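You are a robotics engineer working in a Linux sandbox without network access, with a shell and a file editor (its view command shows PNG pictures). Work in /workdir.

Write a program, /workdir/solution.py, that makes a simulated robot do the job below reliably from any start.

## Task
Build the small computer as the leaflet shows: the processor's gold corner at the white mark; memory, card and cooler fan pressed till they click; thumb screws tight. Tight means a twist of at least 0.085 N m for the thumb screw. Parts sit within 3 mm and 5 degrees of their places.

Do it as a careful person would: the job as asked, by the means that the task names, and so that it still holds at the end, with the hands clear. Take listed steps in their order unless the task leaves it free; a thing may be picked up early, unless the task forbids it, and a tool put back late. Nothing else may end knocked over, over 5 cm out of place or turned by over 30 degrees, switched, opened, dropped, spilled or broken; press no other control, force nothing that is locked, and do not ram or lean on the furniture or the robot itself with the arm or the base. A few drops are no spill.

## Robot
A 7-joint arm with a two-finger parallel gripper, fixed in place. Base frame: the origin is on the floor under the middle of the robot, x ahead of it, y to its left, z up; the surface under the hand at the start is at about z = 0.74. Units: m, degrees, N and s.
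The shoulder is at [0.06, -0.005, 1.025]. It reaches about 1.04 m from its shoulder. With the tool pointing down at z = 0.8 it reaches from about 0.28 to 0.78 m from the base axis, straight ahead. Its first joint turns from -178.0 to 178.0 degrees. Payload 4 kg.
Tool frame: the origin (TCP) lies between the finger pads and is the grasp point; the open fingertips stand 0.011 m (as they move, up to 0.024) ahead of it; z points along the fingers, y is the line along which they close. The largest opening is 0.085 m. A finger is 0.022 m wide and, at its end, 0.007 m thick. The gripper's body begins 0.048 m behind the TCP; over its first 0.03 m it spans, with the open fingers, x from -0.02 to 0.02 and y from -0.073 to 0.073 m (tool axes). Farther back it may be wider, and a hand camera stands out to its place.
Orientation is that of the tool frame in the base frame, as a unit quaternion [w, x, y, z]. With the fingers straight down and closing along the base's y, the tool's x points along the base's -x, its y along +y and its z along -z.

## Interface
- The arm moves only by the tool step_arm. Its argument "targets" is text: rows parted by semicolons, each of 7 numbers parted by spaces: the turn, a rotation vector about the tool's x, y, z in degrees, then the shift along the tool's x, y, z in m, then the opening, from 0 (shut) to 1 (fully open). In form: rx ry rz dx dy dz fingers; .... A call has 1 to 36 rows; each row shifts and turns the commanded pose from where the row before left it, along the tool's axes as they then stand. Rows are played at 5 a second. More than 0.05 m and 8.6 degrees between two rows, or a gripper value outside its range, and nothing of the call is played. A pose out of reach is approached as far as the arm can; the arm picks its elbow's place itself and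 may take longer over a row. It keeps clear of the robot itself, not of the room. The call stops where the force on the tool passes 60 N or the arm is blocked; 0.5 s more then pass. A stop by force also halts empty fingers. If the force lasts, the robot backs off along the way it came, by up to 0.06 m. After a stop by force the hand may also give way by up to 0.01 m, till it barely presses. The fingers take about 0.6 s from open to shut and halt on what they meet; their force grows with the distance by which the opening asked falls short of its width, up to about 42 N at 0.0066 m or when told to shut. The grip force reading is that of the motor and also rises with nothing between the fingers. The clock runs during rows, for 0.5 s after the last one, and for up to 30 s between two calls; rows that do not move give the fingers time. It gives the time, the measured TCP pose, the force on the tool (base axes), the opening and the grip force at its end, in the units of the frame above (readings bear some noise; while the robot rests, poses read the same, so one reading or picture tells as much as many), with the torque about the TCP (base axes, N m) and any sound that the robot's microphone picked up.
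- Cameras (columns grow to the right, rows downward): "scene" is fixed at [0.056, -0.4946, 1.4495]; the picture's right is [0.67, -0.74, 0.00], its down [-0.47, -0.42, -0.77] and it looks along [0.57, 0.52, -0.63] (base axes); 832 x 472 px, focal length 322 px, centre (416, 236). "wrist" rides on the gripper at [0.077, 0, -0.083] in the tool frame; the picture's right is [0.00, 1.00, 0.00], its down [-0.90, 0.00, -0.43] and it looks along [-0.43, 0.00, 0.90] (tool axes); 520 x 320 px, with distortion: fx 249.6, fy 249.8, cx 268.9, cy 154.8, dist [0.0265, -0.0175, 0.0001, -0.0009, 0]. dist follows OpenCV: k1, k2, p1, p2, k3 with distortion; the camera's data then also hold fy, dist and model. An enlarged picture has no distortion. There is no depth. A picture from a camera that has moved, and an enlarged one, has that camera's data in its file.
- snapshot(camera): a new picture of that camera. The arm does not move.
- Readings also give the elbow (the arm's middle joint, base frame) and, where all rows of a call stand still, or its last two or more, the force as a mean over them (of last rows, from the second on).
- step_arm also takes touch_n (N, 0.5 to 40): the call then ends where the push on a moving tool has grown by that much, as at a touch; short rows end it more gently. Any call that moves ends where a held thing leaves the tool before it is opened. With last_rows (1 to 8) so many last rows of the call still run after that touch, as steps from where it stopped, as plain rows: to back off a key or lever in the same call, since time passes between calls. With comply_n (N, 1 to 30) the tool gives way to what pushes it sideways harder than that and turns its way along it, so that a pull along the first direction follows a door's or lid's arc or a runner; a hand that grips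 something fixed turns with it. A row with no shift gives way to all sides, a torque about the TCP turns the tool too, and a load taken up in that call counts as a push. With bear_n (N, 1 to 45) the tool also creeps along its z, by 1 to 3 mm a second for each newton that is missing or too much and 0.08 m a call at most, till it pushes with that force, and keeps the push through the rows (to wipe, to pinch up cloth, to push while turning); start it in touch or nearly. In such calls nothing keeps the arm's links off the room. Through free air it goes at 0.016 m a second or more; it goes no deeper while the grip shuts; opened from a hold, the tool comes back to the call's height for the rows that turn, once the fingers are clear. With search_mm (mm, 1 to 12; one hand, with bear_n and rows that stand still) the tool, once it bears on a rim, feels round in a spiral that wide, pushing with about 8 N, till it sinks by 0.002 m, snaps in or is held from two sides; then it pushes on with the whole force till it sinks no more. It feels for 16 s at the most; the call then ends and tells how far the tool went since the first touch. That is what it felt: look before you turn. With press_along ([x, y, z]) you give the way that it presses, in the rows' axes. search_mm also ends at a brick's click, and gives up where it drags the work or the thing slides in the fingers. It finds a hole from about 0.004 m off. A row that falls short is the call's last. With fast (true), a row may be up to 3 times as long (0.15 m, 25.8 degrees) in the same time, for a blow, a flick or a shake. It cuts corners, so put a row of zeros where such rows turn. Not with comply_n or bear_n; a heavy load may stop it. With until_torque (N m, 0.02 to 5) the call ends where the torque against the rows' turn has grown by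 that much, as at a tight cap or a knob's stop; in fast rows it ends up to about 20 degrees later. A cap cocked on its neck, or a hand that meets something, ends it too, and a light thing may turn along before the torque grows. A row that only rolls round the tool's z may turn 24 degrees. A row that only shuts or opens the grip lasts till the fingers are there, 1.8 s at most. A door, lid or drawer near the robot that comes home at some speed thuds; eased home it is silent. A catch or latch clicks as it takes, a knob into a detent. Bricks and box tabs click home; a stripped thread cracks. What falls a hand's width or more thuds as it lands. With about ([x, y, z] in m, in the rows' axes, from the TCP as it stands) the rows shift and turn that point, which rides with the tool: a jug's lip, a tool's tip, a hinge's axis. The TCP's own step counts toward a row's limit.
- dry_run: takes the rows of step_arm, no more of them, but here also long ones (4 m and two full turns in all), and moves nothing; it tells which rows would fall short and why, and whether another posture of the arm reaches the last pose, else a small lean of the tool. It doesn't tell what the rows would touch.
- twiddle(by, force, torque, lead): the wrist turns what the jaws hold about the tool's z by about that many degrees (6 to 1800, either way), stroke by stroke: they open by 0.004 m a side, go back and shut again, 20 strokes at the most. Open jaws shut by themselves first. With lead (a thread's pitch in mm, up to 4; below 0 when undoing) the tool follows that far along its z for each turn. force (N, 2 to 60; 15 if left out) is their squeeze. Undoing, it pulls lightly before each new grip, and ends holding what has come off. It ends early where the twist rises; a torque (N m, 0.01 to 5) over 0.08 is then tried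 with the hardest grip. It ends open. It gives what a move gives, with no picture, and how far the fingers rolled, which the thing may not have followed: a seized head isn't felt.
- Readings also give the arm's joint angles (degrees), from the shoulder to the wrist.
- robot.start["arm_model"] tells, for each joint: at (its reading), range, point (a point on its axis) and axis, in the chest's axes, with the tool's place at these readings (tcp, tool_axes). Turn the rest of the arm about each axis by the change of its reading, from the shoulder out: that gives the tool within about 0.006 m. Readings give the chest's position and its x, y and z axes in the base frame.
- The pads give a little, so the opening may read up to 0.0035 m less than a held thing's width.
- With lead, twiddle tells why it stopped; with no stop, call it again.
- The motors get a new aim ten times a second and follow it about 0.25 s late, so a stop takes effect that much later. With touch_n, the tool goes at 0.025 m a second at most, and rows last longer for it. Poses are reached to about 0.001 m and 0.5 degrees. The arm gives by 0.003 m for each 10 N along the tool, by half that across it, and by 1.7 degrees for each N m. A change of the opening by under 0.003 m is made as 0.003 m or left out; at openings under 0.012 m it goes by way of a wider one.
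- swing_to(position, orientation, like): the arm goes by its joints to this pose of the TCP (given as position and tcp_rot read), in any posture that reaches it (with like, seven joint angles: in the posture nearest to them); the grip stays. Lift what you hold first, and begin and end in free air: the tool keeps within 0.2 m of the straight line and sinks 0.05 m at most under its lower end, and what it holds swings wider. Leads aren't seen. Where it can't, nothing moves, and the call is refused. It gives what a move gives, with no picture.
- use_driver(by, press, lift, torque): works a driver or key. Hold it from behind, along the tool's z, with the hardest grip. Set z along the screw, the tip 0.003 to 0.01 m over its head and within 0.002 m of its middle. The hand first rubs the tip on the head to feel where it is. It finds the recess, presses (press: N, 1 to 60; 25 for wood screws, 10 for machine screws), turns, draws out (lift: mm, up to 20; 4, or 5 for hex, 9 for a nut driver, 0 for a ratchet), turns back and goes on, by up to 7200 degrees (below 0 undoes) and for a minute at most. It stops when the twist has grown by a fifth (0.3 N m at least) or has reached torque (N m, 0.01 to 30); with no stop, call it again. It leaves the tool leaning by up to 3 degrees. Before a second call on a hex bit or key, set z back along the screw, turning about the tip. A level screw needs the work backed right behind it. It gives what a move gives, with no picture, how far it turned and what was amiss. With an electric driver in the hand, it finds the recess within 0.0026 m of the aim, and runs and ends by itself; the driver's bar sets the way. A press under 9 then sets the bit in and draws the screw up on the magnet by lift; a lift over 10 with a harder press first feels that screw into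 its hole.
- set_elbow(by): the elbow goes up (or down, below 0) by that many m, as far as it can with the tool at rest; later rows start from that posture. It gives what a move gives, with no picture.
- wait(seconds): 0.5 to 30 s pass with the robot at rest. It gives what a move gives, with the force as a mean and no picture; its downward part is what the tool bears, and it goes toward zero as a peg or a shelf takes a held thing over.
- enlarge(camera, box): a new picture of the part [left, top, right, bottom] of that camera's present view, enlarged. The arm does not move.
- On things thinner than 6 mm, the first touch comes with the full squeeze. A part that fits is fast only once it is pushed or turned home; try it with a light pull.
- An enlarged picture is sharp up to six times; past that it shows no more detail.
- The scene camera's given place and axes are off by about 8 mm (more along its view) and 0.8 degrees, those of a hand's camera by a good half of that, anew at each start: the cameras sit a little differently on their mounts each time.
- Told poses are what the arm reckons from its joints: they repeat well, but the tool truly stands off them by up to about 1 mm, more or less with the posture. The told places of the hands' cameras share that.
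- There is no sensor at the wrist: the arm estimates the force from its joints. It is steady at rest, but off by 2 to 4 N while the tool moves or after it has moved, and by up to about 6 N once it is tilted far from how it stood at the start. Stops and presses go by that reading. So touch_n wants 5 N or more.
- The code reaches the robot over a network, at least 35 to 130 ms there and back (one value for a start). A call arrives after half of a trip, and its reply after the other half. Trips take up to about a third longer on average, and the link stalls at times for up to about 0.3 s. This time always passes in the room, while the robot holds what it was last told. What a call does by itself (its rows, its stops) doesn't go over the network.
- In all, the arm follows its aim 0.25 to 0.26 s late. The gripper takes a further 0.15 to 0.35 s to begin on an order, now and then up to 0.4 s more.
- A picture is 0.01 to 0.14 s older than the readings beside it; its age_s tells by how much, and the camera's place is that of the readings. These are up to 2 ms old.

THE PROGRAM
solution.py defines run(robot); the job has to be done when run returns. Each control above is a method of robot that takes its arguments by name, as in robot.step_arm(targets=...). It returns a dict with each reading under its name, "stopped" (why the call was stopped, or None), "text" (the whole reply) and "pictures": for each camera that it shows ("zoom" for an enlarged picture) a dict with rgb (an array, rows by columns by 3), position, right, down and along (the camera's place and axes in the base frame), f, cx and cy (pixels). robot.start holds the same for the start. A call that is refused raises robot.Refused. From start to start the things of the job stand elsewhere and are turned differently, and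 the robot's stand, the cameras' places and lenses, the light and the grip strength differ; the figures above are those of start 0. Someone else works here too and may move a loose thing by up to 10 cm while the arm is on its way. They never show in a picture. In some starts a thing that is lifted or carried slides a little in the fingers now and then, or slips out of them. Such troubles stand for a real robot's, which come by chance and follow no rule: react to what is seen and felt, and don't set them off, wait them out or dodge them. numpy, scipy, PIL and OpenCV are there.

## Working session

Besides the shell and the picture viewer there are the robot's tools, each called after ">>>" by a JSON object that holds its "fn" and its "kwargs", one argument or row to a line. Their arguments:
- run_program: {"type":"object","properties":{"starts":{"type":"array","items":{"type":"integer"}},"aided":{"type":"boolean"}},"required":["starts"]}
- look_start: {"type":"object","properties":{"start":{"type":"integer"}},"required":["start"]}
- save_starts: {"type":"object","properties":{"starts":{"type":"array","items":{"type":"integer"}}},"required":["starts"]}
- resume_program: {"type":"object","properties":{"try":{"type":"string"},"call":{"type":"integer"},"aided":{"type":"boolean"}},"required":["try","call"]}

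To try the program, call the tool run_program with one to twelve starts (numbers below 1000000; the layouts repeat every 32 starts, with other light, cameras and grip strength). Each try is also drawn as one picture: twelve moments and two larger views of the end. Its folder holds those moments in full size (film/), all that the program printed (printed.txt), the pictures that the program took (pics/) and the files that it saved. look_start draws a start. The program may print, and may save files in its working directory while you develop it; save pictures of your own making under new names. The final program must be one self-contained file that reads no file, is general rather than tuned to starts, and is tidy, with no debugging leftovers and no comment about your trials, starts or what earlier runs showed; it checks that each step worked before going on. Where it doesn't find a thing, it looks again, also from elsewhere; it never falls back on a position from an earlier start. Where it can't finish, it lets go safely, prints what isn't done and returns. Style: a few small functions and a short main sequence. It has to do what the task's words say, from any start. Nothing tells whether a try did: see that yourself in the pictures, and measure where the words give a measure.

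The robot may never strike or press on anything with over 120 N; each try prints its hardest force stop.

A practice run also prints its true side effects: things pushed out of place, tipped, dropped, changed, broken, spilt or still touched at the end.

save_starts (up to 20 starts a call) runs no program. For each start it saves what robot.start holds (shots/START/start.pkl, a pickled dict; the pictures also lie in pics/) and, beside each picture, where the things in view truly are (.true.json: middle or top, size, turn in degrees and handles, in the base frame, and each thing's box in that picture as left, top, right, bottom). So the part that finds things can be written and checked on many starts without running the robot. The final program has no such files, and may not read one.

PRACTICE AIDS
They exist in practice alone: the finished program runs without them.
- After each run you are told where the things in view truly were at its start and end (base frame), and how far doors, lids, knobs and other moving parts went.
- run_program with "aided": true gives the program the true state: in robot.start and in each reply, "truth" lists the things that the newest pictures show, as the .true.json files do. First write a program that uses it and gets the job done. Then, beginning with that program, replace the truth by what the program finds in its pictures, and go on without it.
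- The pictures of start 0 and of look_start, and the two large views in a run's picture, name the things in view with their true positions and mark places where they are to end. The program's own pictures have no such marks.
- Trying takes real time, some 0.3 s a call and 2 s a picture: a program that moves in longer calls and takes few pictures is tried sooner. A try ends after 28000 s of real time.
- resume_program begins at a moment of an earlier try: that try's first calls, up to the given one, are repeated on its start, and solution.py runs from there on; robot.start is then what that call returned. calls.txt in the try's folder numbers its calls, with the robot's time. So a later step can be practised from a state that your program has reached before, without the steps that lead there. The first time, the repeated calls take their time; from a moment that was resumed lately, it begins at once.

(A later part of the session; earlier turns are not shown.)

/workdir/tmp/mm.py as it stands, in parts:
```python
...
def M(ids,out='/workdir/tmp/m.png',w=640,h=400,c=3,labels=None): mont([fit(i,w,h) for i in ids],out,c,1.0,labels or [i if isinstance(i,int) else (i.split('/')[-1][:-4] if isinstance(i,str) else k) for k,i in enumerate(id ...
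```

```bash
cd /workdir && cat dev/mt.py dev/xl.py; for f in dev/m3.py dev/m5.py dev/m6.py dev/m7.py; do echo "#### $f"; cat $f; done; cat tmp/mm.py
```

```text
# measuring tools
import pickle,sys
for f in ('a_base','c_vision'): exec(open(f'/workdir/src/{f}.py').read())
TABLE=np.array([160.,165,155])
sys.path.insert(0,'/workdir/tmp'); from mm import M
V=pickle.load(open('/workdir/runs/006_start15/views.pkl','rb'))+pickle.load(open('/workdir/runs/007_start15/views.pkl','rb'))
def truth_pose(t,z=None): return frame(t['centre'][0]*1000,t['centre'][1]*1000,t['foot_top_z'][0]*1000 if z is None else z,0,0,t['yaw'])
def ortho(pic,pose,z,x0,x1,y0,y1,s=8,grid=5):
    X,Y=np.meshgrid(np.arange(x0,x1,1/s)+.5/s,np.arange(y1,y0,-1/s)-.5/s)
    P=np.stack([X,Y,np.full_like(X,z)],-1); uv=pic.pixels(moved(inv(pic.pose)@pose,P))
    im=sampled(pic.rgb,uv)[...,::-1].clip(0,255).astype(np.uint8).copy()
    if grid:
        for x in range(int(np.ceil(x0/grid))*grid,int(x1)+1,grid):
            u=int((x-x0)*s); cv2.line(im,(u,0),(u,8),(0,0,255),1)
            if x%(2*grid)==0: cv2.putText(im,str(x),(u-8,20),0,.4,(0,0,255),1)
            for y in range(int(np.ceil(y0/grid))*grid,int(y1)+1,grid): im[max(0,int((y1-y)*s)-1):int((y1-y)*s)+1,max(0,u-1):u+1]=(255,0,255)
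        for y in range(int(np.ceil(y0/grid))*grid,int(y1)+1,grid):
            v=int((y1-y)*s); cv2.line(im,(0,v),(8,v),(0,0,255),1)
            if y%(2*grid)==0: cv2.putText(im,str(y),(10,v+4),0,.4,(0,0,255),1)
    return im
def overlay(pic,solids,pose,around=(),scale=1,crop=True,spacing=5):
    L=outline(pic,solids,pose,around,spacing); uv=pic.pixels(moved(inv(pic.pose)@pose,L.points))
    im=cv2.resize(pic.rgb[...,::-1].clip(0,255).astype(np.uint8),None,fx=scale,fy=scale,interpolation=cv2.INTER_CUBIC)
    if len(uv)==0: return im
    g,w=edge_gaps(L,uv,1.2)
    for p,k in zip((uv+.5)*scale-.5,w): cv2.circle(im,(int(p[0]*16),int(p[1]*16)),18,(0,255,0) if k>.4 else (255,0,255),-1,cv2.LINE_AA,4)
    if crop:
        a=np.maximum(uv.min(0)-20,0)*scale; b=(uv.max(0)+20)*scale; im=im[int(a[1]):int(b[1]),int(a[0]):int(b[0])]
    return im.copy()
def tri(obs,pose):
    A=np.zeros((3,3)); b=np.zeros(3)
    for pic,uv in obs:
        e=inv(pose)@pic.pose; d=e[:3,:3]@pic.rays(np.array([uv],float))[0]; d/=norm(d); Q=np.eye(3)-np.outer(d,d); A+=Q; b+=Q@e[:3,3]
    return np.round(np.linalg.solve(A,b),1)
def onplane(pic,pose,uv,axis,val):
    e=inv(pose)@pic.pose; d=e[:3,:3]@pic.rays(np.array([uv],float))[0]; return np.round(e[:3,3]+d*(val-e[axis,3])/d[axis],1)
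import re
_src=open('/workdir/src/c_vision.py').read()
_o=_src[_src.index('def outline('):_src.index('def edge_strength')].replace('def outline(','def outline2(').replace('return Outline(picture, points[keep][shows], across[keep][shows], contrast[shows])','return Outline(picture, points[keep][shows], across[keep][shows], contrast[shows]),edge[keep][shows],share[keep][shows]')
exec(_o)
GREEN,GOLD,BLUE,RED,BLACK,DARK,CREAM,STEEL,WHITE,TEAL,YELLOW,MINT,PINK,BRASS=(40,95,50),(235,185,90),(50,80,180),(205,60,50),(50,45,42),(90,86,88),(235,220,195),(180,168,155),(245,238,228),(115,145,145),(255,210,50),(80,165,110),(185,90,80),(205,155,55)
GREY=(165,165,168)
def tune(text,pics,pose,vs=(.6,.6,.6,.1,.1,.1),ps=(2,2,2,.05,.05,1),rounds=(5,3,2,1.5),around=(),verbose=True,dimprior=1.5):
    """text: expression for a list of solids; {name=val} defines, {name} reuses, {val} anonymous free number"""
    names=[];vals=[]
    def sub(m):
        s=m.group(1)
        if '=' in s: n,v=s.split('=')
        elif re.match(r'^-?[\d.]+$',s): n,v='_%d'%len(names),s
        else: return 'P[%d]'%names.index(s)
        names.append(n); vals.append(float(v)); return 'P[%d]'%(len(names)-1)
    expr=re.sub(r'\{([^}]*)\}',sub,text); code=compile('('+expr+')','m','eval'); vals=np.array(vals); n=len(vals)
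    build=lambda P: eval(code,dict(globals(),P=P))
    cat=lambda S:(np.concatenate([s.starts for s in S]),np.concatenate([s.ends for s in S]))
    S=build(vals); poses=[]
    for p in pics:
        q,m=fit([p],S,pose,[4,4,2,.3,.3,2],around); poses.append(q)
    rel=[offsets(inv(pose)@q) for q in poses]; mean=np.median(rel,0); mean[3:5]=0; pose=pose@frame(*mean)
    W=np.array([offsets(inv(pose)@q) for q in poses]); v0=vals.copy(); G=np.zeros(6)
    for reach in rounds:
      S=build(vals); L=[outline2(p,S,pose@frame(*w),around,4) for p,w in zip(pics,W)]
      for it in range(4):
        a,b=cat(build(vals)); D=[]
        for k in range(n):
            u=vals.copy(); u[k]+=.01; a2,b2=cat(build(u)); D.append(((a2-a)/.01,(b2-b)/.01))
        N=n+6*len(pics)+6; H=np.zeros((N,N)); g=np.zeros(N); H[:n,:n]+=np.eye(n)/dimprior**2; g[:n]-=(vals-v0)/dimprior**2; ms=[]
        H[-6:,-6:]+=np.diag(1/np.array(ps)**2); g[-6:]-=G/np.array(ps)**2
        for i,(l,e,s) in enumerate(L):
            pts=a[e]+(b-a)[e]*s[:,None]; view=inv(l.picture.pose)@pose
            pr=lambda w,pts=pts: l.picture.pixels(moved(view@frame(*w),pts))
            uv=pr(W[i]); gap,wt=edge_gaps(l,uv,reach); J=np.zeros((len(e),N)); ms.append(wt.mean())
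            J[:,n+6*i:n+6*i+6]=np.einsum('nij,ni->nj',rates(pr,W[i]),l.across)
            for k,(da,db) in enumerate(D): J[:,k]=((pr(W[i],pts+.01*(da[e]+(db-da)[e]*s[:,None]))-uv)/.01*l.across).sum(1)
            H+=J.T@(J*wt[:,None]); g+=J.T@(gap*wt)
            K=np.zeros((6,N)); K[:,n+6*i:n+6*i+6]=np.eye(6); K[:,-6:]=-np.eye(6); K/=np.array(vs)[:,None]
            H+=K.T@K; g-=K.T@((W[i]-G)/np.array(vs))
        d=np.linalg.solve(H,g); vals=vals+d[:n]; W=W+d[n:-6].reshape(-1,6); G=G+d[-6:]
    sd=np.sqrt(np.diag(np.linalg.inv(H)))[:n]
    if verbose:
        print(re.sub(r'P\[(\d+)\]',lambda m:'%.2f%s'%(vals[int(m.group(1))],'?' if sd[int(m.group(1))]>.25 else ''),expr)); print('match',np.round(ms,2),'pose',(mean+G).round(2)); print((W-G).round(2)[:,[0,1,2,5]].tolist())
    return build(vals),[pose@frame(*w) for w in W]
def calib(groups,mount):
    """groups: list of (views, solids, pose). joint mount + poses"""
    poses=[g[2] for g in groups]
    for r in range(3):
        lines=[];pj=[]
        for k,(vs,S,_) in enumerate(groups):
            for v in vs:
                p=Picture(v,mount); q,m=fit([p],S,poses[k],[5,5,5,.5,.5,1]); l=outline(p,S,q); uv=p.pixels(moved(inv(p.pose)@q,l.points))
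                lines.append((k,p,l,uv))
        from scipy.optimize import least_squares
        def res(x):
            return np.concatenate([(p.pixels(moved(inv(p.told@mount@frame(*x[:6]))@poses[k]@frame(*x[6+6*k:12+6*k]),l.points[::20]))-uv[::20]).ravel() for k,p,l,uv in lines]+[np.concatenate([x[9+6*k:11+6*k]*30 for k in range(len(groups))])])
        s=least_squares(res,np.zeros(6+6*len(groups))); mount=mount@frame(*s.x[:6]); poses=[q@frame(*s.x[6+6*k:12+6*k]) for k,q in enumerate(poses)]
    print('mount',offsets(mount).round(2),'rms',s.fun.std().round(2),[offsets(q).round(2) for q in poses])
    return mount,poses
import numpy as np, os, sys, time, pickle, cv2
from scipy.spatial.transform import Rotation as Rot
SH=np.array([0.06,0,1.025])
def pose(r):
    q=r['tcp_rot']; return np.array(r['position']), Rot.from_quat([q[1],q[2],q[3],q[0]]).as_matrix()
def Rz(a): return Rot.from_euler('z',a,degrees=True).as_matrix()
def Ry(a): return Rot.from_euler('y',a,degrees=True).as_matrix()
def Rx(a): return Rot.from_euler('x',a,degrees=True).as_matrix()
def tool(h,pitch=0):
    # h: heading of the camera side; pitch>0 swings the fingers toward the camera side
    return Rz(h)@np.diag([1.,-1,-1])@Ry(pitch)
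def wrap(a): return (a+180)%360-180
def az(p): return np.degrees(np.arctan2(p[1],p[0]-.06))
def quat(R):
    q=Rot.from_matrix(R).as_quat(); return [float(q[3]),*map(float,q[:3])]
CAM_T=np.array([0.077,0,-0.083]); CAM_A=np.array([-0.432,0,0.902])
def split(R):
    # R = tilt * tool(h)
    z=R[:,2]; ax=np.cross([0,0,-1.],z); s=np.linalg.norm(ax)
    t=ax/s*np.arctan2(s,-z[2]) if s>1e-9 else np.zeros(3)
    R0=Rot.from_rotvec(-t).as_matrix()@R
    return t,np.degrees(np.arctan2(R0[1,0],R0[0,0]))
class Arm:
    def __init__(s,robot):
        s.robot=robot; s.r=robot.start; s.g=1.0
    def home(s,p):
        a=az(p)
        s.r=s.robot.swing_to(position=[float(v) for v in p],orientation=quat(tool(a)),like=[float(a),20,0,80,0,80,0])
    def move(s,p,R,settle=2,**kw):
        p0,R0=pose(s.r); t0,h0=split(R0); t1,h1=split(R)
        h0=az(p0)+wrap(h0-az(p0)); h1=az(p)+wrap(h1-az(p))
        n=int(max(1,np.ceil(np.linalg.norm(p-p0)/0.04),np.ceil((abs(h1-h0)+np.degrees(np.linalg.norm(t1-t0)))/8)))
        rows=[]; pp,RR=p0,R0
        for i in range(1,n+1):
            u=i/n; pi=p0+(p-p0)*u; Ri=Rot.from_rotvec(t0+(t1-t0)*u).as_matrix()@tool(h0+(h1-h0)*u)
            rows.append(' '.join('%.6f'%v for v in [*Rot.from_matrix(RR.T@Ri).as_rotvec(degrees=True),*(RR.T@(pi-pp)),s.g]))
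            pp,RR=pi,Ri
        rows+=['0 0 0 0 0 0 %f'%s.g]*settle
        for i in range(0,len(rows),36):
            s.r=s.robot.step_arm(targets=';'.join(rows[i:i+36]),**kw)
            if s.r['stopped']: print('stopped',s.r['stopped']); break
        return s.r
    def aim(s,P,h,pitch,dist,up=0.0):
        R=tool(h,pitch); c=P-R@(Ry(-up)@CAM_A)*dist
        return s.move(c-R@CAM_T,R)
def proj(pic,P):
    d=np.atleast_2d(P)-pic['position']
    z=d@pic['along']
    return np.c_[pic['cx']+pic['f']*(d@pic['right'])/z, pic['cy']+pic['f']*(d@pic['down'])/z]
def ray(pic,u,v):
    return pic['along']+(u-pic['cx'])/pic['f']*pic['right']+(v-pic['cy'])/pic['f']*pic['down']
def corners(t):
    s=np.array(t['size'])/2
    return np.array([t['centre']+Rz(t['yaw'])@(s*[a,b,c]) for a in(-1,1) for b in(-1,1) for c in(-1,1)])
def wristcam(r):
    p,R=pose(r)
    return dict(position=p+R@CAM_T,right=R@[0,1,0],down=R@[-0.902,0,-0.432],along=R@CAM_A,f=249.6,cx=268.9,cy=154.8)
def mosaic(robot,box,nx,ny):
    l,t,rr,b=box; l=max(l,0);t=max(t,0);rr=min(rr,520);b=min(b,320)
    w=max((rr-l)/nx,(b-t)/ny*1.625,87); h=w/1.625; tiles=[]
    nx=int(np.ceil((rr-l)/w-0.01)); ny=int(np.ceil((b-t)/h-0.01))
    l=(l+rr)/2-nx*w/2; t=(t+b)/2-ny*h/2
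    for j in range(ny):
        for i in range(nx):
            x0,y0=l+i*w-2,t+j*h-2
            x0=min(max(x0,0),520-w-4); y0=min(max(y0,0),320-h-4)
            bx=[int(max(0,x0)),int(max(0,y0)),int(min(520,x0+w+4)),int(min(320,y0+h+4))]
            tiles.append(robot.enlarge(camera='wrist',box=bx)['pictures']['zoom'])
    if len(tiles)==1: return dict(tiles[0])
    f=np.mean([k['f'] for k in tiles])
    x0=min(-k['cx']/k['f'] for k in tiles); x1=max((k['rgb'].shape[1]-k['cx'])/k['f'] for k in tiles)
    y0=min(-k['cy']/k['f'] for k in tiles); y1=max((k['rgb'].shape[0]-k['cy'])/k['f'] for k in tiles)
    W,H=int((x1-x0)*f),int((y1-y0)*f); out=np.zeros((H,W,3),np.uint8); cx,cy=-x0*f,-y0*f
    for k in tiles:
        a=f/k['f']; M=np.array([[a,0,cx-a*k['cx']+.5*a-.5],[0,a,cy-a*k['cy']+.5*a-.5]])
        im=cv2.warpAffine(k['rgb'],M,(W,H),flags=cv2.INTER_CUBIC,borderMode=cv2.BORDER_REPLICATE); m=cv2.warpAffine(np.ones(k['rgb'].shape[:2],np.uint8),M,(W,H),flags=cv2.INTER_NEAREST)>0
        out[m]=im[m]
    d=dict(tiles[-1]); d.update(rgb=out,f=f,cx=cx,cy=cy); return d
#### dev/m3.py
exec(open('/workdir/dev/mt.py').read())
T='''[box(-85,85,-85,85,-1.6,0,GREEN)]+[s for x,y in(({-77},{77}),({77},{44}),({-77},{-77}),({78},{-78})) for s in (disc(x,y,{5},0,.02,GOLD),disc(x,y,{2.3},0,.04,DARK))]
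+[box({-49},{-33},{py0=65.5},{py1=84},0,{24},STEEL),box({-30},{-14},{py0},{py1},0,{16},STEEL),box({-10},{22},{py0},{py1},0,{12},BLUE),box({26},{42},{py0},{py1},0,{24},STEEL),box({47},{60},{py0},{py1},0,{22},PINK)]
+[disc(x,y,{3.1},0,{7},WHITE,12) for x,y in [({-14}+{9}*k,{55}) for k in range(6)]+[({cx=-44},{46}),({cx},{29}),({cx},{20}),({cx2=62},{-12}),({cx2},{-21})]]
+[box({fx=-50}+{fp=3.73}*k,{fx}+{fp}*k+{1.6},{-20},{4},0,{20},BLACK) for k in range(7)]
+[box({-9},{37},{-5},{41},0,{sz=2.5},BLACK),box({-3},{31},{1},{35},0,{sz}+.1,BRASS),box({9},{19},{11},{25},0,{sz}+.2,BLACK),prism([({tx=-17},{ty=-13}),({-1.3},{ty}),({tx},{3})],0,.02,WHITE),box({72},{82},{-25.5},{17.5},0,{11},CREAM)]
+[box({-60.5},{72.5},y+s*{1},y+s*{3.7},0,{7},BLUE) for y in ({d1=-38},{d2=-60}) for s in (-1,1)]+[box(x,x+{3.5},y-{lw=3.7},y+{lw},0,{12},CREAM) for y in ({d1},{d2}) for x in ({-64.5},{73})]
+[box({px=-68}+s*{1},{px}+s*{3.6},{14},{59},0,{9},CREAM) for s in (-1,1)]+[box({px}-{pw=3.6},{px}+{pw},y,y+{3},0,{11},CREAM) for y in ({11},{59})]
+[disc(x,{18},{2},0,{18},STEEL,10) for x in ({-20},{48})]'''
mount=frame(1,3,-1,.28,-.07,.55)
pose=truth_pose(V[0]['thing'],755.6)
P=[Picture(v,mount) for v in V[:5]]
S,Q=tune(T,P,pose,vs=(2,2,2,.3,.3,.3))
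mount,_=calib([(V[:5],S,pose)],mount)
pickle.dump((S,mount),open('/workdir/tmp/board.pkl','wb'))
M([overlay(P[i],S,Q[i]) for i in (2,4)],w=950,h=950,c=2)
#### dev/m5.py
exec(open('/workdir/dev/mt.py').read())
np.set_printoptions(suppress=True)
B,mount=pickle.load(open('/workdir/tmp/board.pkl','rb'))
def guides(x,y,a,b,t,la,lb,z0,z1,c):
    return [s for i in(-1,1) for j in (-1,1) for s in (box(x+i*a,x+i*(a+t),y+j*(b+t),y+j*(b-lb),z0,z1,c),box(x+i*a,x+i*(a-la),y+j*b,y+j*(b+t),z0,z1,c))]
T='''[box(-{W=158},{W},-{D=99},{D},0,{fz=3},GREY),box(-{W},{W},{96},{D},0,{70},GREY),box(-{W},{W},-{D},{-96},0,{wz=23},GREY),box(-{W},{-155},-{D},{D},0,{wz},GREY),box({155},{W},-{D},{D},0,{wz},GREY)]
+[disc(x,y,{5.2},0,{sz=15},BRASS,6) for x,y in (({x1=8},{y1=54}),({x2=-146},{y2=-67}),({x3=52},{y3=-39}),({x4=9},{y4=-68}),({x5=-146},{y5=87}))]
+[disc(x,y,{2.1},0,{sz}+.02,BLACK,6) for x,y in (({x1},{y1}),({x2},{y2}),({x3},{y3}))]+[disc(x,y,{2},0,{19},BRASS,10) for x,y in (({x4},{y4}),({x5},{y5}))]+[disc({-69},{10},{6},0,{14},BLACK)]
+guides({52},{39},{21.8},{54.8},{3},{12},{12},0,{19},GREY)+guides({120},{22},{28.8},{70.8},{3},{12},{12},0,{14},GREY)+guides({52},{-80},{30.8},{8.3},{3},{8},{8.3},0,{25},BLACK)
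+[box({32},{72},y,y+{8},0,{13},GREY) for y in ({-5},{75})]'''
pose=truth_pose(V[55]['thing'])
P=[Picture(v,mount) for v in V[55:63]]
S,Q=tune(T,P,pose,vs=(.4,.4,.4,.1,.1,.1),rounds=(10,8,6,5,3,2,1.5),dimprior=2.5)
mount,_=calib([(V[:5],B,truth_pose(V[0]['thing'],755.6)),(V[55:63],S,pose)],mount)
pickle.dump((S,mount),open('/workdir/tmp/case.pkl','wb'))
M([overlay(P[i],S,Q[i],spacing=7) for i in (2,3)],w=1000,h=820,c=2)
#### dev/m6.py
exec(open('/workdir/dev/mt.py').read())
np.set_printoptions(suppress=True)
_,mount=pickle.load(open('/workdir/tmp/case.pkl','rb'))
def guides(x,y,a,b,t,la,lb,z0,z1,c):
    return [s for i in(-1,1) for j in (-1,1) for s in (box(x+i*a,x+i*(a+t),y+j*(b+t),y+j*(b-lb),z0,z1,c),box(x+i*a,x+i*(a-la),y+j*b,y+j*(b+t),z0,z1,c))]
T='''[box(-{W=158},{W},-{D=99},{D},{bz=-3},0,GREY),box(-{W},{W},{ri=96},{D},0,{63},GREY),box(-{W},{W},-{D},-{ri},0,{wz=16},GREY),box(-{W},-{Wi=155},-{D},{D},0,{wz},GREY),box({Wi},{W},-{D},{D},0,{wz},GREY)]
+[disc(x,y,5,0,8,BRASS,6) for x,y in ((8,53.5),(-146,-67.5),(52,-40),(9,-68.5),(-146,86.5))]
+[disc(x,y,2.1,0,8.02,BLACK,6) for x,y in ((8,53.5),(-146,-67.5),(52,-40))]+[disc(x,y,2,0,{12.5},BRASS,10) for x,y in ((9,-68.5),(-146,86.5))]+[disc(-69,9.5,6,0,8,BLACK)]
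+guides(52,38,21.6,54.6,3,11,11,0,{15.5},GREY)+guides(120,22,28.6,70.6,3,12,12,0,{11},GREY)+guides(52,-80,30.6,8.1,3,8,8.1,0,{24},BLACK)
+[box(32,72,y,y+8,0,8,GREY) for y in (-6,74)]'''
pose=frame(398.6,407.2,748,rz=-45)
P=[Picture(v,mount) for v in V[55:63]]
S,Q=tune(T,P,pose,vs=(.4,.4,.4,.1,.1,.1),rounds=(8,5,3,2,1.5),dimprior=2.5)
ims=[overlay(P[i],S,Q[i],spacing=7) for i in (4,7)]
def part(i,T,z=None,dx=(0,0,0),show=(0,3),**k):
    pose=truth_pose(V[i]['thing'],z)@frame(*dx); P=[Picture(v,mount) for v in V[i:i+5]]
    print('==',V[i]['name']); S,Q=tune(T,P,pose,vs=(.4,.4,.4,.1,.1,.1),rounds=(8,5,3,2,1.5),**k)
    for j in show: ims.append(overlay(P[j],S,Q[j],spacing=7))
part(5,'[box(-{w=25},{w},-{w},{w},0,15,BLACK),disc(0,0,{9.2},0,{15.1},MINT)]',show=(0,))
part(10,'[box(-{w=27},{w},-{w},{w},0,{b=5},STEEL),box(-{e=41},{e},-{ew=7},{ew},0,{ez=3},STEEL)]+[box(-{w},{w},{p=6.5}*k-{t=1},{p}*k+{t},0,{28},STEEL) for k in range(-4,5)]+[disc(s*34,0,{2.7},0,{ez}+.02,DARK) for s in(-1,1)]+[disc(s*{20},s*{20},{1.8},20,{32},CREAM,10) for s in (-1,1)]',show=(0,3))
part(15,'[box(-{w=18.75},{w},-{w},{w},0,{1.2},GREEN),box(-{l=15},{l},-{m=15.3},{m},0,{h=3.6},STEEL),box(-{v=16.8},{v},-{u=9},{u},0,{2},STEEL),prism([({a=-14},{b=-14.2}),({-3},{b}),({a},{-3})],0,{h}+.02,YELLOW),box({-25},{25},{-25},{25},-14,{-10},DARK)]',show=(0,3))
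part(35,'[box(-{w=28},{w},-{l=70},{l},0,42,GREY),box(-{a=22},{a},{-63},{-30},0,42.02,YELLOW),box(-{a},{a},{-24},{16},0,42.02,WHITE)]+[box(-{b=20},{b},{y=26}+{p=6}*k,{y}+{p}*k+{3},0,42.02,BLACK) for k in range(7)]',show=(1,))
part(40,'[box(-{w=30},{w},-{l=7.5},{l},0,{60},WHITE)]',show=(4,))
M(ims,w=640,h=470,c=3)
#### dev/m7.py
exec(open('/workdir/dev/mt.py').read())
np.set_printoptions(suppress=True)
mount=frame(.76,2.78,-1.65,.21,.04,.42); ims=[]
def part(i,T,z=None,dx=(0,0,0),show=(0,3),**k):
    pose=truth_pose(V[i]['thing'],z)@frame(*dx); P=[Picture(v,mount) for v in V[i:i+5]]
    print('==',V[i]['name']); S,Q=tune(T,P,pose,vs=(.4,.4,.4,.1,.1,.1),rounds=(10,8,5,3,2,1.5),**k)
    print(offsets(inv(truth_pose(V[i]['thing'],740))@Q[2]).round(2))
    for j in show: ims.append(overlay(P[j],S,Q[j],spacing=7))
part(25,'[box(-{t=.8},{t},-{l=44},{l},{z0=8},48,GREEN),box({t},{12.5},{25},{44},{12},{26},STEEL),box({t},{4.8},{-38},{-16},{11},{29},BLACK),box({t},{3},{2},{16},{13},{24},BLACK),box(0,{t}+.02,{-25},{19},{35},{43},WHITE)]',z=744.5,dx=(-6,0,0,0,-2,0),show=(1,4),ps=(2,2,2,.5,2,1))
part(25,'[box(-14,14,-30,30,0,{12},DARK)]',z=740,dx=(-7,4,0),show=(2,))
part(30,'[s for y in (0,{32}) for s in (box(-{l=66.7},{l},y-{t=.65},y+{t},0,{30},GREEN),box(-{m=62.5},{m},y-{u=2.5},y+{u},{7.5},31,BLUE),box({-56},{-10},y-{u}-.02,y,{11},{25},WHITE))]+[box(-55,55,{-14},{46},{-5},{8},DARK)]',show=(0,),ps=(2,2,2,.5,.1,1))
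part(45,'[s for x in (0,{34}) for s in (box(x-{t=4.75},x+{t},-{l=50},{l},0,70,BLACK),box(x,x+{t}+.02,-{k=49},{k},{1},{69},STEEL),box(x-{g=1.5},x+{g},-{l}-.1,0,{15},{45},GOLD))]+[box({-14},{48},-40,40,{-5},{18},DARK)]',show=(0,1),ps=(2,2,2,.1,.5,1))
part(50,'[box(s*{i=18},s*{w=21},-{l=54},{l},0,{h=46},TEAL) for s in (-1,1)]+[box(-{w},{w},s*{j=51},s*{l},0,{h},TEAL) for s in (-1,1)]+[box(s*{4},s*{6.5},-{l},{l},0,{h},TEAL) for s in (-1,1)]+[box(-{w},{w},-{l},{l},0,3,BLACK),box(-{tw=9},{tw},{-87},-50,0,{tz=2},TEAL),disc(0,{-78},{2.6},0,{tz}+.02,GREY)]+[box(-{w}-.02,-{w}+.1,{y=-40}+{p=12}*k,{y}+{p}*k+{sw=5},{a=12},{b=36},BLACK) for k in range(7)]+[box({w}-.1,{w}+.02,{y}+{p}*k,{y}+{p}*k+{sw},{a},{b},BLACK) for k in range(7)]',dx=(0,16.5,0),show=(1,3))
part(20,'[s for x in (0,{42}) for s in (disc(x,0,{7},{16},30,RED),disc(x,0,{4},8,17,RED))]+[box({-18},{102},{-18},{18},-8,{8},DARK)]',show=(3,))
M(ims,w=640,h=430,c=3)
import sys; sys.path.insert(0,'/workdir/tmp')
from mont import *
def fit(im,w,h):
    if isinstance(im,int): im=cv2.imread(f'/workdir/tmp/v{im:02d}.png')
    if isinstance(im,str): im=cv2.imread(im)
    s=min(w/im.shape[1],h/im.shape[0]); return cv2.resize(im,None,fx=s,fy=s,interpolation=cv2.INTER_AREA if s<1 else cv2.INTER_CUBIC)
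def M(ids,out='/workdir/tmp/m.png',w=640,h=400,c=3,labels=None): mont([fit(i,w,h) for i in ids],out,c,1.0,labels or [i if isinstance(i,int) else (i.split('/')[-1][:-4] if isinstance(i,str) else k) for k,i in enumerate(ids)])
```

View /workdir/start0/pics/000_scene.png

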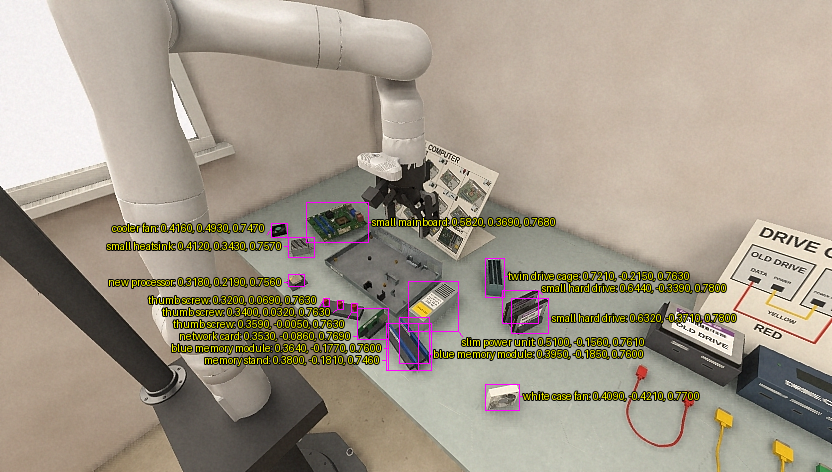

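```bash
cd /workdir && python -c "
import sys; sys.path.insert(0,'tmp')
from mm import M
M([2,6,11,16,21,26,31,36,41,46,51,57],w=480,h=330,c=4)
"; cat shots/15/pics/*scene*.true.json | head -c 3500; ls shots/15 shots/15/pics; cat tmp/mont.py
```

```text
{"time_s": 0.0, "things": [{"name": "small mainboard", "centre": [0.177, 0.602, 0.768], "size": [0.17, 0.17, 0.028], "yaw": -33.0, "tilt": 0, "foot_top_z": [0.754, 0.782], "box": [432, 354, 538, 461]}, {"name": "new processor", "centre": [0.177, 0.384, 0.756], "size": [0.038, 0.038, 0.004], "yaw": -19.0, "tilt": 0, "foot_top_z": [0.754, 0.758], "box": [399, 323, 419, 342]}, {"name": "small heatsink", "centre": [0.033, 0.502, 0.757], "size": [0.082, 0.054, 0.034], "yaw": 60.0, "tilt": 0, "foot_top_z": [0.74, 0.774], "box": [468, 311, 498, 344]}, {"name": "slim power unit", "centre": [0.549, 0.271, 0.761], "size": [0.056, 0.14, 0.042], "yaw": 132.0, "tilt": 0, "foot_top_z": [0.74, 0.782], "box": [200, 376, 268, 462]}, {"name": "twin drive cage", "centre": [0.61, 0.207, 0.763], "size": [0.042, 0.141, 0.046], "yaw": 150.0, "tilt": 0, "foot_top_z": [0.74, 0.786], "box": [170, 373, 218, 460]}, {"name": "small hard drive", "centre": [0.685, 0.156, 0.78], "size": [0.01, 0.1, 0.07], "yaw": -25.0, "tilt": 0, "foot_top_z": [0.745, 0.815], "box": [115, 390, 159, 456]}, {"name": "small hard drive", "centre": [0.715, 0.142, 0.78], "size": [0.01, 0.1, 0.07], "yaw": -25.0, "tilt": 0, "foot_top_z": [0.745, 0.815], "box": [92, 397, 129, 464]}, {"name": "white case fan", "centre": [0.618, 0.066, 0.77], "size": [0.06, 0.015, 0.06], "yaw": -108.0, "tilt": 0, "foot_top_z": [0.74, 0.8], "box": [154, 347, 180, 384]}, {"name": "thumb screw", "centre": [0.205, 0.294, 0.763], "size": [0.014, 0.014, 0.03], "yaw": -44.0, "tilt": 0, "foot_top_z": [0.748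, 0.778], "box": [373, 309, 379, 318]}, {"name": "thumb screw", "centre": [0.235, 0.265, 0.763], "size": [0.014, 0.014, 0.03], "yaw": -44.0, "tilt": 0, "foot_top_z": [0.748, 0.778], "box": [357, 309, 363, 318]}, {"name": "thumb screw", "centre": [0.265, 0.236, 0.763], "size": [0.014, 0.014, 0.03], "yaw": -44.0, "tilt": 0, "foot_top_z": [0.748, 0.778], "box": [340, 309, 346, 318]}, {"name": "cooler fan", "centre": [-0.016, 0.635, 0.747], "size": [0.05, 0.05, 0.015], "yaw": -70.0, "tilt": 0, "foot_top_z": [0.74, 0.755], "box": [526, 335, 553, 365]}, {"name": "blue memory module", "centre": [0.498, 0.104, 0.76], "size": [0.133, 0.005, 0.031], "yaw": -52.0, "tilt": 0, "foot_top_z": [0.745, 0.776], "box": [202, 335, 260, 349]}, {"name": "blue memory module", "centre": [0.523, 0.123, 0.76], "size": [0.133, 0.005, 0.031], "yaw": -52.0, "tilt": 0, "foot_top_z": [0.745, 0.776], "box": [193, 349, 253, 362]}, {"name": "network card", "centre": [0.344, 0.197, 0.769], "size": [0.014, 0.088, 0.048], "yaw": -14.0, "tilt": 2, "foot_top_z": [0.744, 0.793], "box": [302, 305, 318, 342]}, {"name": "memory stand", "centre": [0.511, 0.114, 0.746], "size": [0.11, 0.06, 0.013], "yaw": -52.0, "tilt": 0, "foot_top_z": [0.74, 0.753], "box": [200, 336, 259, 368]}]}shots/15:
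pics
start.pkl

shots/15/pics:
000_scene.json
000_scene.png
000_scene.true.json
000_wrist.json
000_wrist.png
000_wrist.true.json
import cv2, numpy as np, sys
def mont(files,out,cols,scale=1.0,labels=None):
    ims=[cv2.imread(f) if isinstance(f,str) else f for f in files]
    ims=[cv2.resize(i,None,fx=scale,fy=scale,interpolation=cv2.INTER_AREA if scale<1 else cv2.INTER_CUBIC) for i in ims]
    h=max(i.shape[0] for i in ims); w=max(i.shape[1] for i in ims)
    rows=(len(ims)+cols-1)//cols
    M=np.zeros((rows*h,cols*w,3),np.uint8)
    for k,i in enumerate(ims):
        r,c=divmod(k,cols); M[r*h:r*h+i.shape[0],c*w:c*w+i.shape[1]]=i
        if labels: cv2.putText(M,str(labels[k]),(c*w+4,r*h+18),0,0.6,(0,0,255),2)
    cv2.imwrite(out,M)
if __name__=='__main__':
    mont(sys.argv[4:],sys.argv[1],int(sys.argv[2]),float(sys.argv[3]),[f.split('/')[-1][:-4] for f in sys.argv[4:]])
```

View /workdir/tmp/m.png

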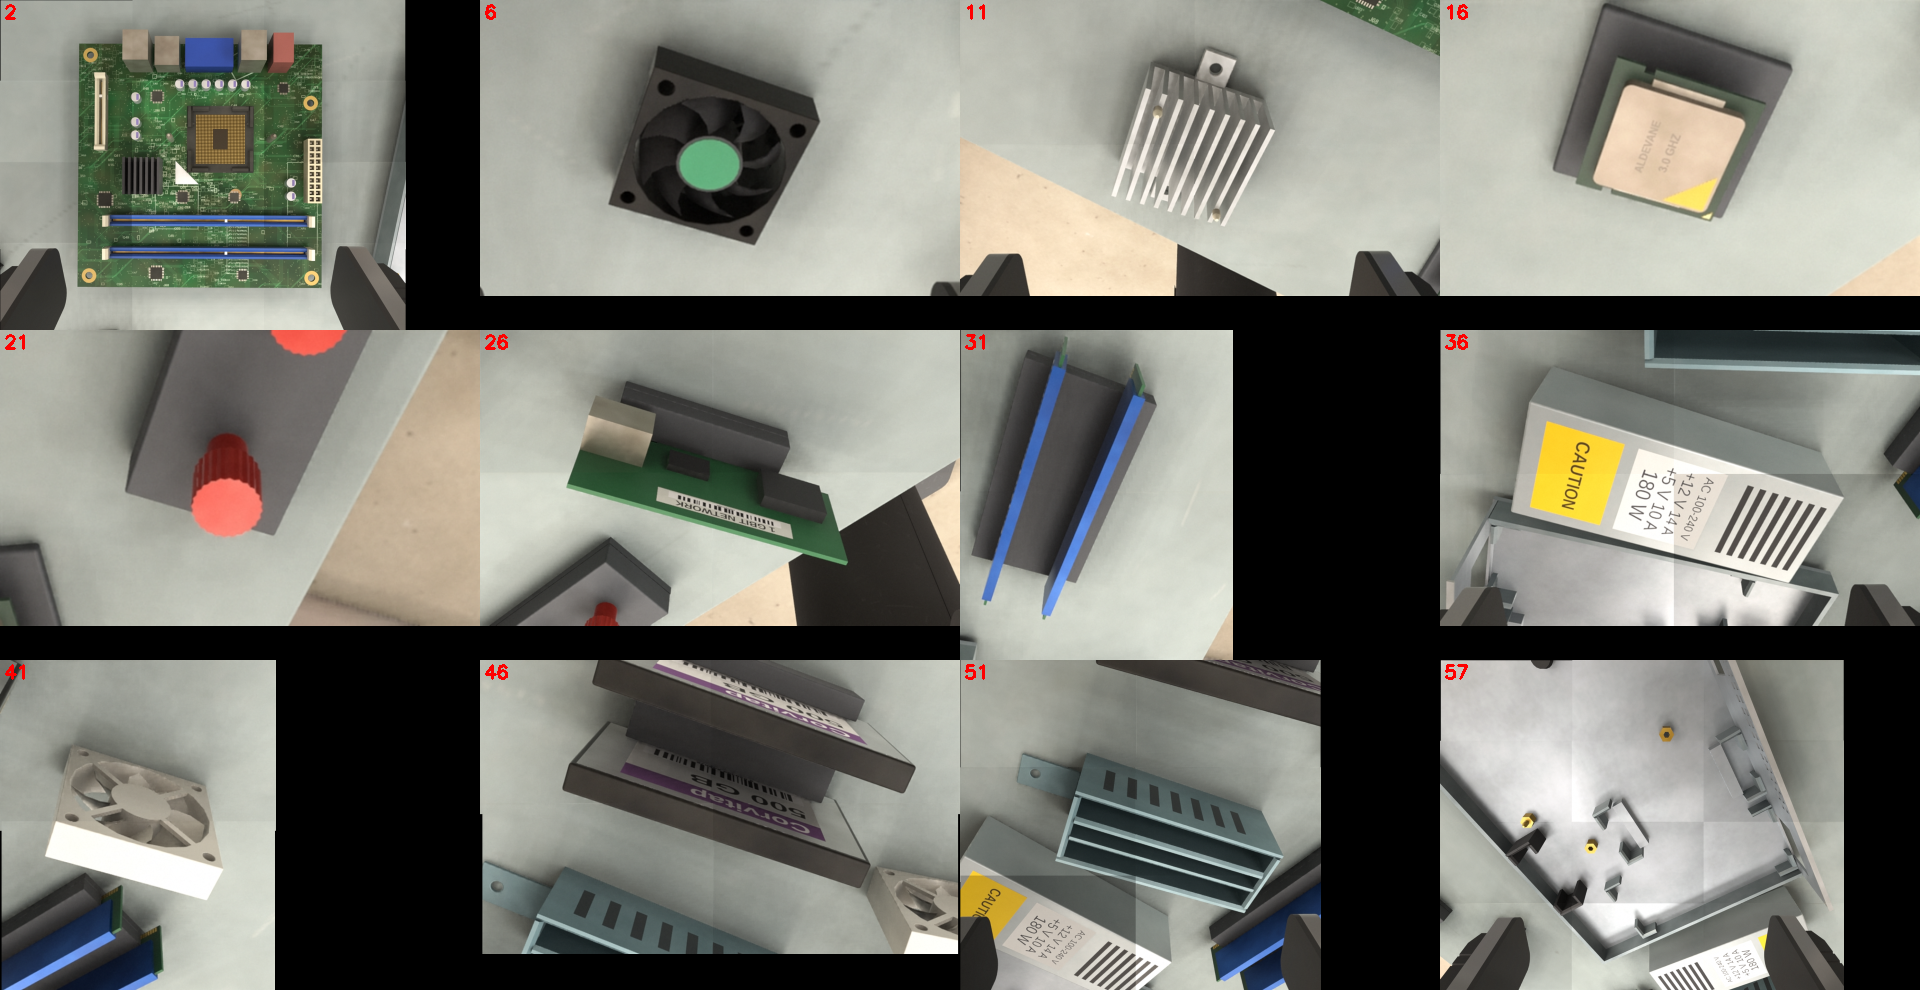

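```bash
cd /workdir && cat > tmp/a1.py <<'E'
import pickle,json,glob,numpy as np
np.set_printoptions(suppress=True,linewidth=200)
for s in range(20):
    d=pickle.load(open(f'shots/{s}/start.pkl','rb'))
    T=json.load(open(f'shots/{s}/pics/000_scene.true.json'))['things']
    print(s,d['position'],d['tcp_rot'],d['joint angles'],d['chest position'],sorted({t['foot_top_z'][0] for t in T if t['name'] in('slim power unit','small heatsink','cooler fan')}))
print(d.keys()); print(d['arm_model'])
E
python tmp/a1.py
```

```text
0 [0.4403, -0.1343, 1.0655] [0.001, -0.001, 1.0, 0.0] [-1.1, 13.1, 23.9, 88.7, -5.4, 79.2, -154.5] [0.0, -0.0, 1.0249] [0.74]
1 [0.4994, 0.0027, 1.0209] [0.0, 0.0, 1.0, 0.0] [-43.1, 47.3, -89.2, 86.2, 47.4, 91.9, 136.5] [0.0, 0.0, 1.025] [0.74]
2 [0.4515, -0.0866, 1.0457] [0.0, 0.0, 1.0, 0.0] [12.0, 14.0, 31.8, 92.2, -7.6, 75.9, -159.2] [-0.0, -0.0001, 1.0248] [0.74]
3 [0.4416, 0.3166, 1.0593] [0.0, -0.001, 1.0, 0.0] [35.8, 26.1, -6.2, 70.4, 2.8, 83.6, 138.4] [-0.0001, 0.0001, 1.0249] [0.74]
4 [0.4626, 0.2127, 1.0109] [0.001, 0.001, 1.0, 0.0] [3.4, 26.2, -37.3, 85.1, 16.2, 74.1, 137.6] [0.0001, 0.0001, 1.0248] [0.74]
5 [0.2427, 0.4069, 1.0523] [0.0, -0.001, 1.0, 0.001] [65.4, 19.1, -0.3, 82.1, 0.1, 78.8, 114.4] [-0.0002, 0.0001, 1.0248] [0.74]
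6 [0.2459, 0.3884, 1.0187] [0.0, 0.0, 1.0, 0.0] [62.9, 18.3, -1.8, 89.6, 0.6, 72.2, 115.2] [0.0, -0.0001, 1.0247] [0.74]
7 [0.4595, 0.0211, 1.0603] [0.0, -0.002, 1.0, 0.0] [-45.5, 43.0, -95.2, 87.7, 43.0, 95.2, 133.5] [-0.0001, -0.0, 1.0246] [0.74]
8 [0.3452, 0.3396, 1.0808] [0.0, 0.0, 1.0, 0.0] [49.9, 18.2, 0.1, 78.1, 0.0, 83.8, 130.2] [0.0001, 0.0001, 1.0249] [0.74]
9 [0.2086, 0.4098, 1.0019] [0.001, 0.0, 1.0, 0.001] [65.8, 19.8, -5.8, 90.7, 2.1, 69.5, 108.1] [-0.0001, -0.0001, 1.0249] [0.74]
10 [0.4823, 0.1027, 1.0693] [0.0, 0.0, 1.0, 0.0] [-24.2, 28.0, -61.5, 80.3, 24.5, 85.8, 143.9] [0.0001, -0.0001, 1.0246] [0.74]
11 [0.4922, -0.2293, 0.9875] [-0.001, -0.001, 1.0, 0.0] [-7.3, 29.2, 33.4, 82.6, -16.3, 73.1, -137.7] [-0.0001, -0.0, 1.0247] [0.74]
12 [0.3177, 0.3106, 1.0301] [0.0, 0.0, 1.0, 0.0] [45.0, 14.5, -6.6, 92.8, 1.7, 72.9, 128.1] [0.0, 0.0001, 1.0249] [0.74]
13 [0.4667, 0.0843, 1.0941] [0.0, 0.0, 1.0, 0.0] [-31.0, 27.1, -68.9, 79.8, 25.1, 89.8, 144.3] [-0.0, -0.0001, 1.0247] [0.74]
14 [0.4909, 0.2347, 0.9984] [0.001, 0.001, 1.0, 0.001] [11.3, 29.6, -28.0, 79.6, 13.9, 74.0, 139.9] [-0.0, 0.0, 1.0249] [0.74]
15 [0.4623, 0.0417, 1.0689] [0.001, 0.001, 1.0, 0.001] [132.4, -38.5, 86.5, 89.0, 38.5, 92.9, 135.4] [-0.0, -0.0, 1.0246] [0.74]
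16 [0.0961, 0.4496, 0.9902] [0.0, 0.0, 1.0, 0.0] [82.7, 22.2, -3.7, 89.2, 1.5, 68.5, 93.4] [-0.0, 0.0001, 1.0247] [0.74]
17 [0.372, 0.2515, 0.9917] [0.0, 0.0, 1.0, -0.001] [28.3, 16.5, -13.5, 98.1, 4.2, 66.0, 137.0] [-0.0001, 0.0001, 1.0247] [0.74]
18 [0.3876, 0.2476, 1.0626] [0.0, 0.0, 1.0, 0.001] [21.5, 15.3, -20.4, 86.5, 5.4, 79.0, 137.7] [-0.0, 0.0002, 1.0248] [0.74]
19 [0.3519, 0.2962, 1.062] [0.0, 0.0, 1.0, 0.0] [42.8, 14.9, -3.3, 86.1, 0.9, 79.0, 133.9] [-0.0001, -0.0001, 1.0249] [0.74]
dict_keys(['stopped', 'text', 'time', 'position', 'tcp_rot', 'wrist_force', 'moment', 'gripper_width', 'grasp_force', 'joint angles', 'elbow', 'chest position', 'chest axes', 'pictures', 'arm_model'])
{'at': [42.78, 14.9, -3.3, 86.13, 0.89, 79.02, 133.89], 'range': [[-175.0, 175.0], [-126.0, 126.0], [-175.0, 175.0], [2.0, 145.0], [-175.0, 175.0], [-117.0, 117.0], [-175.0, 175.0]], 'point': [[0.06, 0.0, -0.1284], [0.0637, -0.0039, 0.0], [0.1077, 0.0281, 0.2033], [0.1428, 0.0693, 0.4067], [0.28, 0.2212, 0.367], [0.3519, 0.2963, 0.3468], [0.3518, 0.2963, 0.1793]], 'axis': [[0.0, 0.0, 1.0], [-0.6792, 0.7339, 0.0], [-0.1887, -0.1747, -0.9664], [-0.7189, 0.6949, 0.0148], [-0.6802, -0.7077, 0.191], [-0.7211, 0.6929, -0.0005], [0.0, 0.0008, 1.0]], 'slides': [False, False, False, False, False, False, False], 'tcp': [0.3518, 0.2962, 0.0373], 'tool_axes': [[-1.0, -0.0006, 0.0], [-0.0006, 1.0, -0.0008], [0.0, -0.0008, -1.0]]}
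```

```bash
cd /workdir && python - <<'E'
import pickle,sys,numpy as np
sys.path.insert(0,'tmp'); from mm import M
V=pickle.load(open('runs/008_start15/views.pkl','rb'))
print([(round(v['w'],4),v['rgb'].shape,round(v['f'])) for v in V])
M([v['rgb'][...,::-1].copy() for v in V[:15]],w=520,h=321,c=3)
E
cat runs/008_start15/calls.txt | head -12; ls runs/008_start15 runs/008_start15/film
```

```text
[(0.0853, (321, 520, 3), 250), (0.0853, (321, 520, 3), 577), (0.0853, (321, 520, 3), 576), (0.0564, (321, 520, 3), 250), (0.0564, (321, 520, 3), 576), (0.0564, (321, 520, 3), 576), (0.0286, (321, 520, 3), 250), (0.0286, (321, 520, 3), 576), (0.0286, (321, 520, 3), 576), (0.0133, (321, 520, 3), 250), (0.0133, (321, 520, 3), 576), (0.0133, (321, 520, 3), 576), (0.0, (321, 520, 3), 250), (0.0, (321, 520, 3), 576), (0.0, (321, 520, 3), 576)]
1 7.5 s swing_to
2 8.6 s wait
3 9.7 s wait
4 12.1 s step_arm
5 13.2 s wait
6 14.3 s wait
7 15.3 s wait
8 16.4 s wait
9 17.2 s step_arm
10 17.9 s step_arm
11 18.9 s step_arm
12 19.9 s step_arm
runs/008_start15:
calls.txt
film
film.png
pics
printed.txt
solution.py
views.pkl

runs/008_start15/film:
00_0s.png
01_8s.png
02_8s.png
03_13s.png
04_19s.png
05_24s.png
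06_24s.png
07_29s.png
08_36s.png
09_42s.png
10_42s.png
11_42s.png
```

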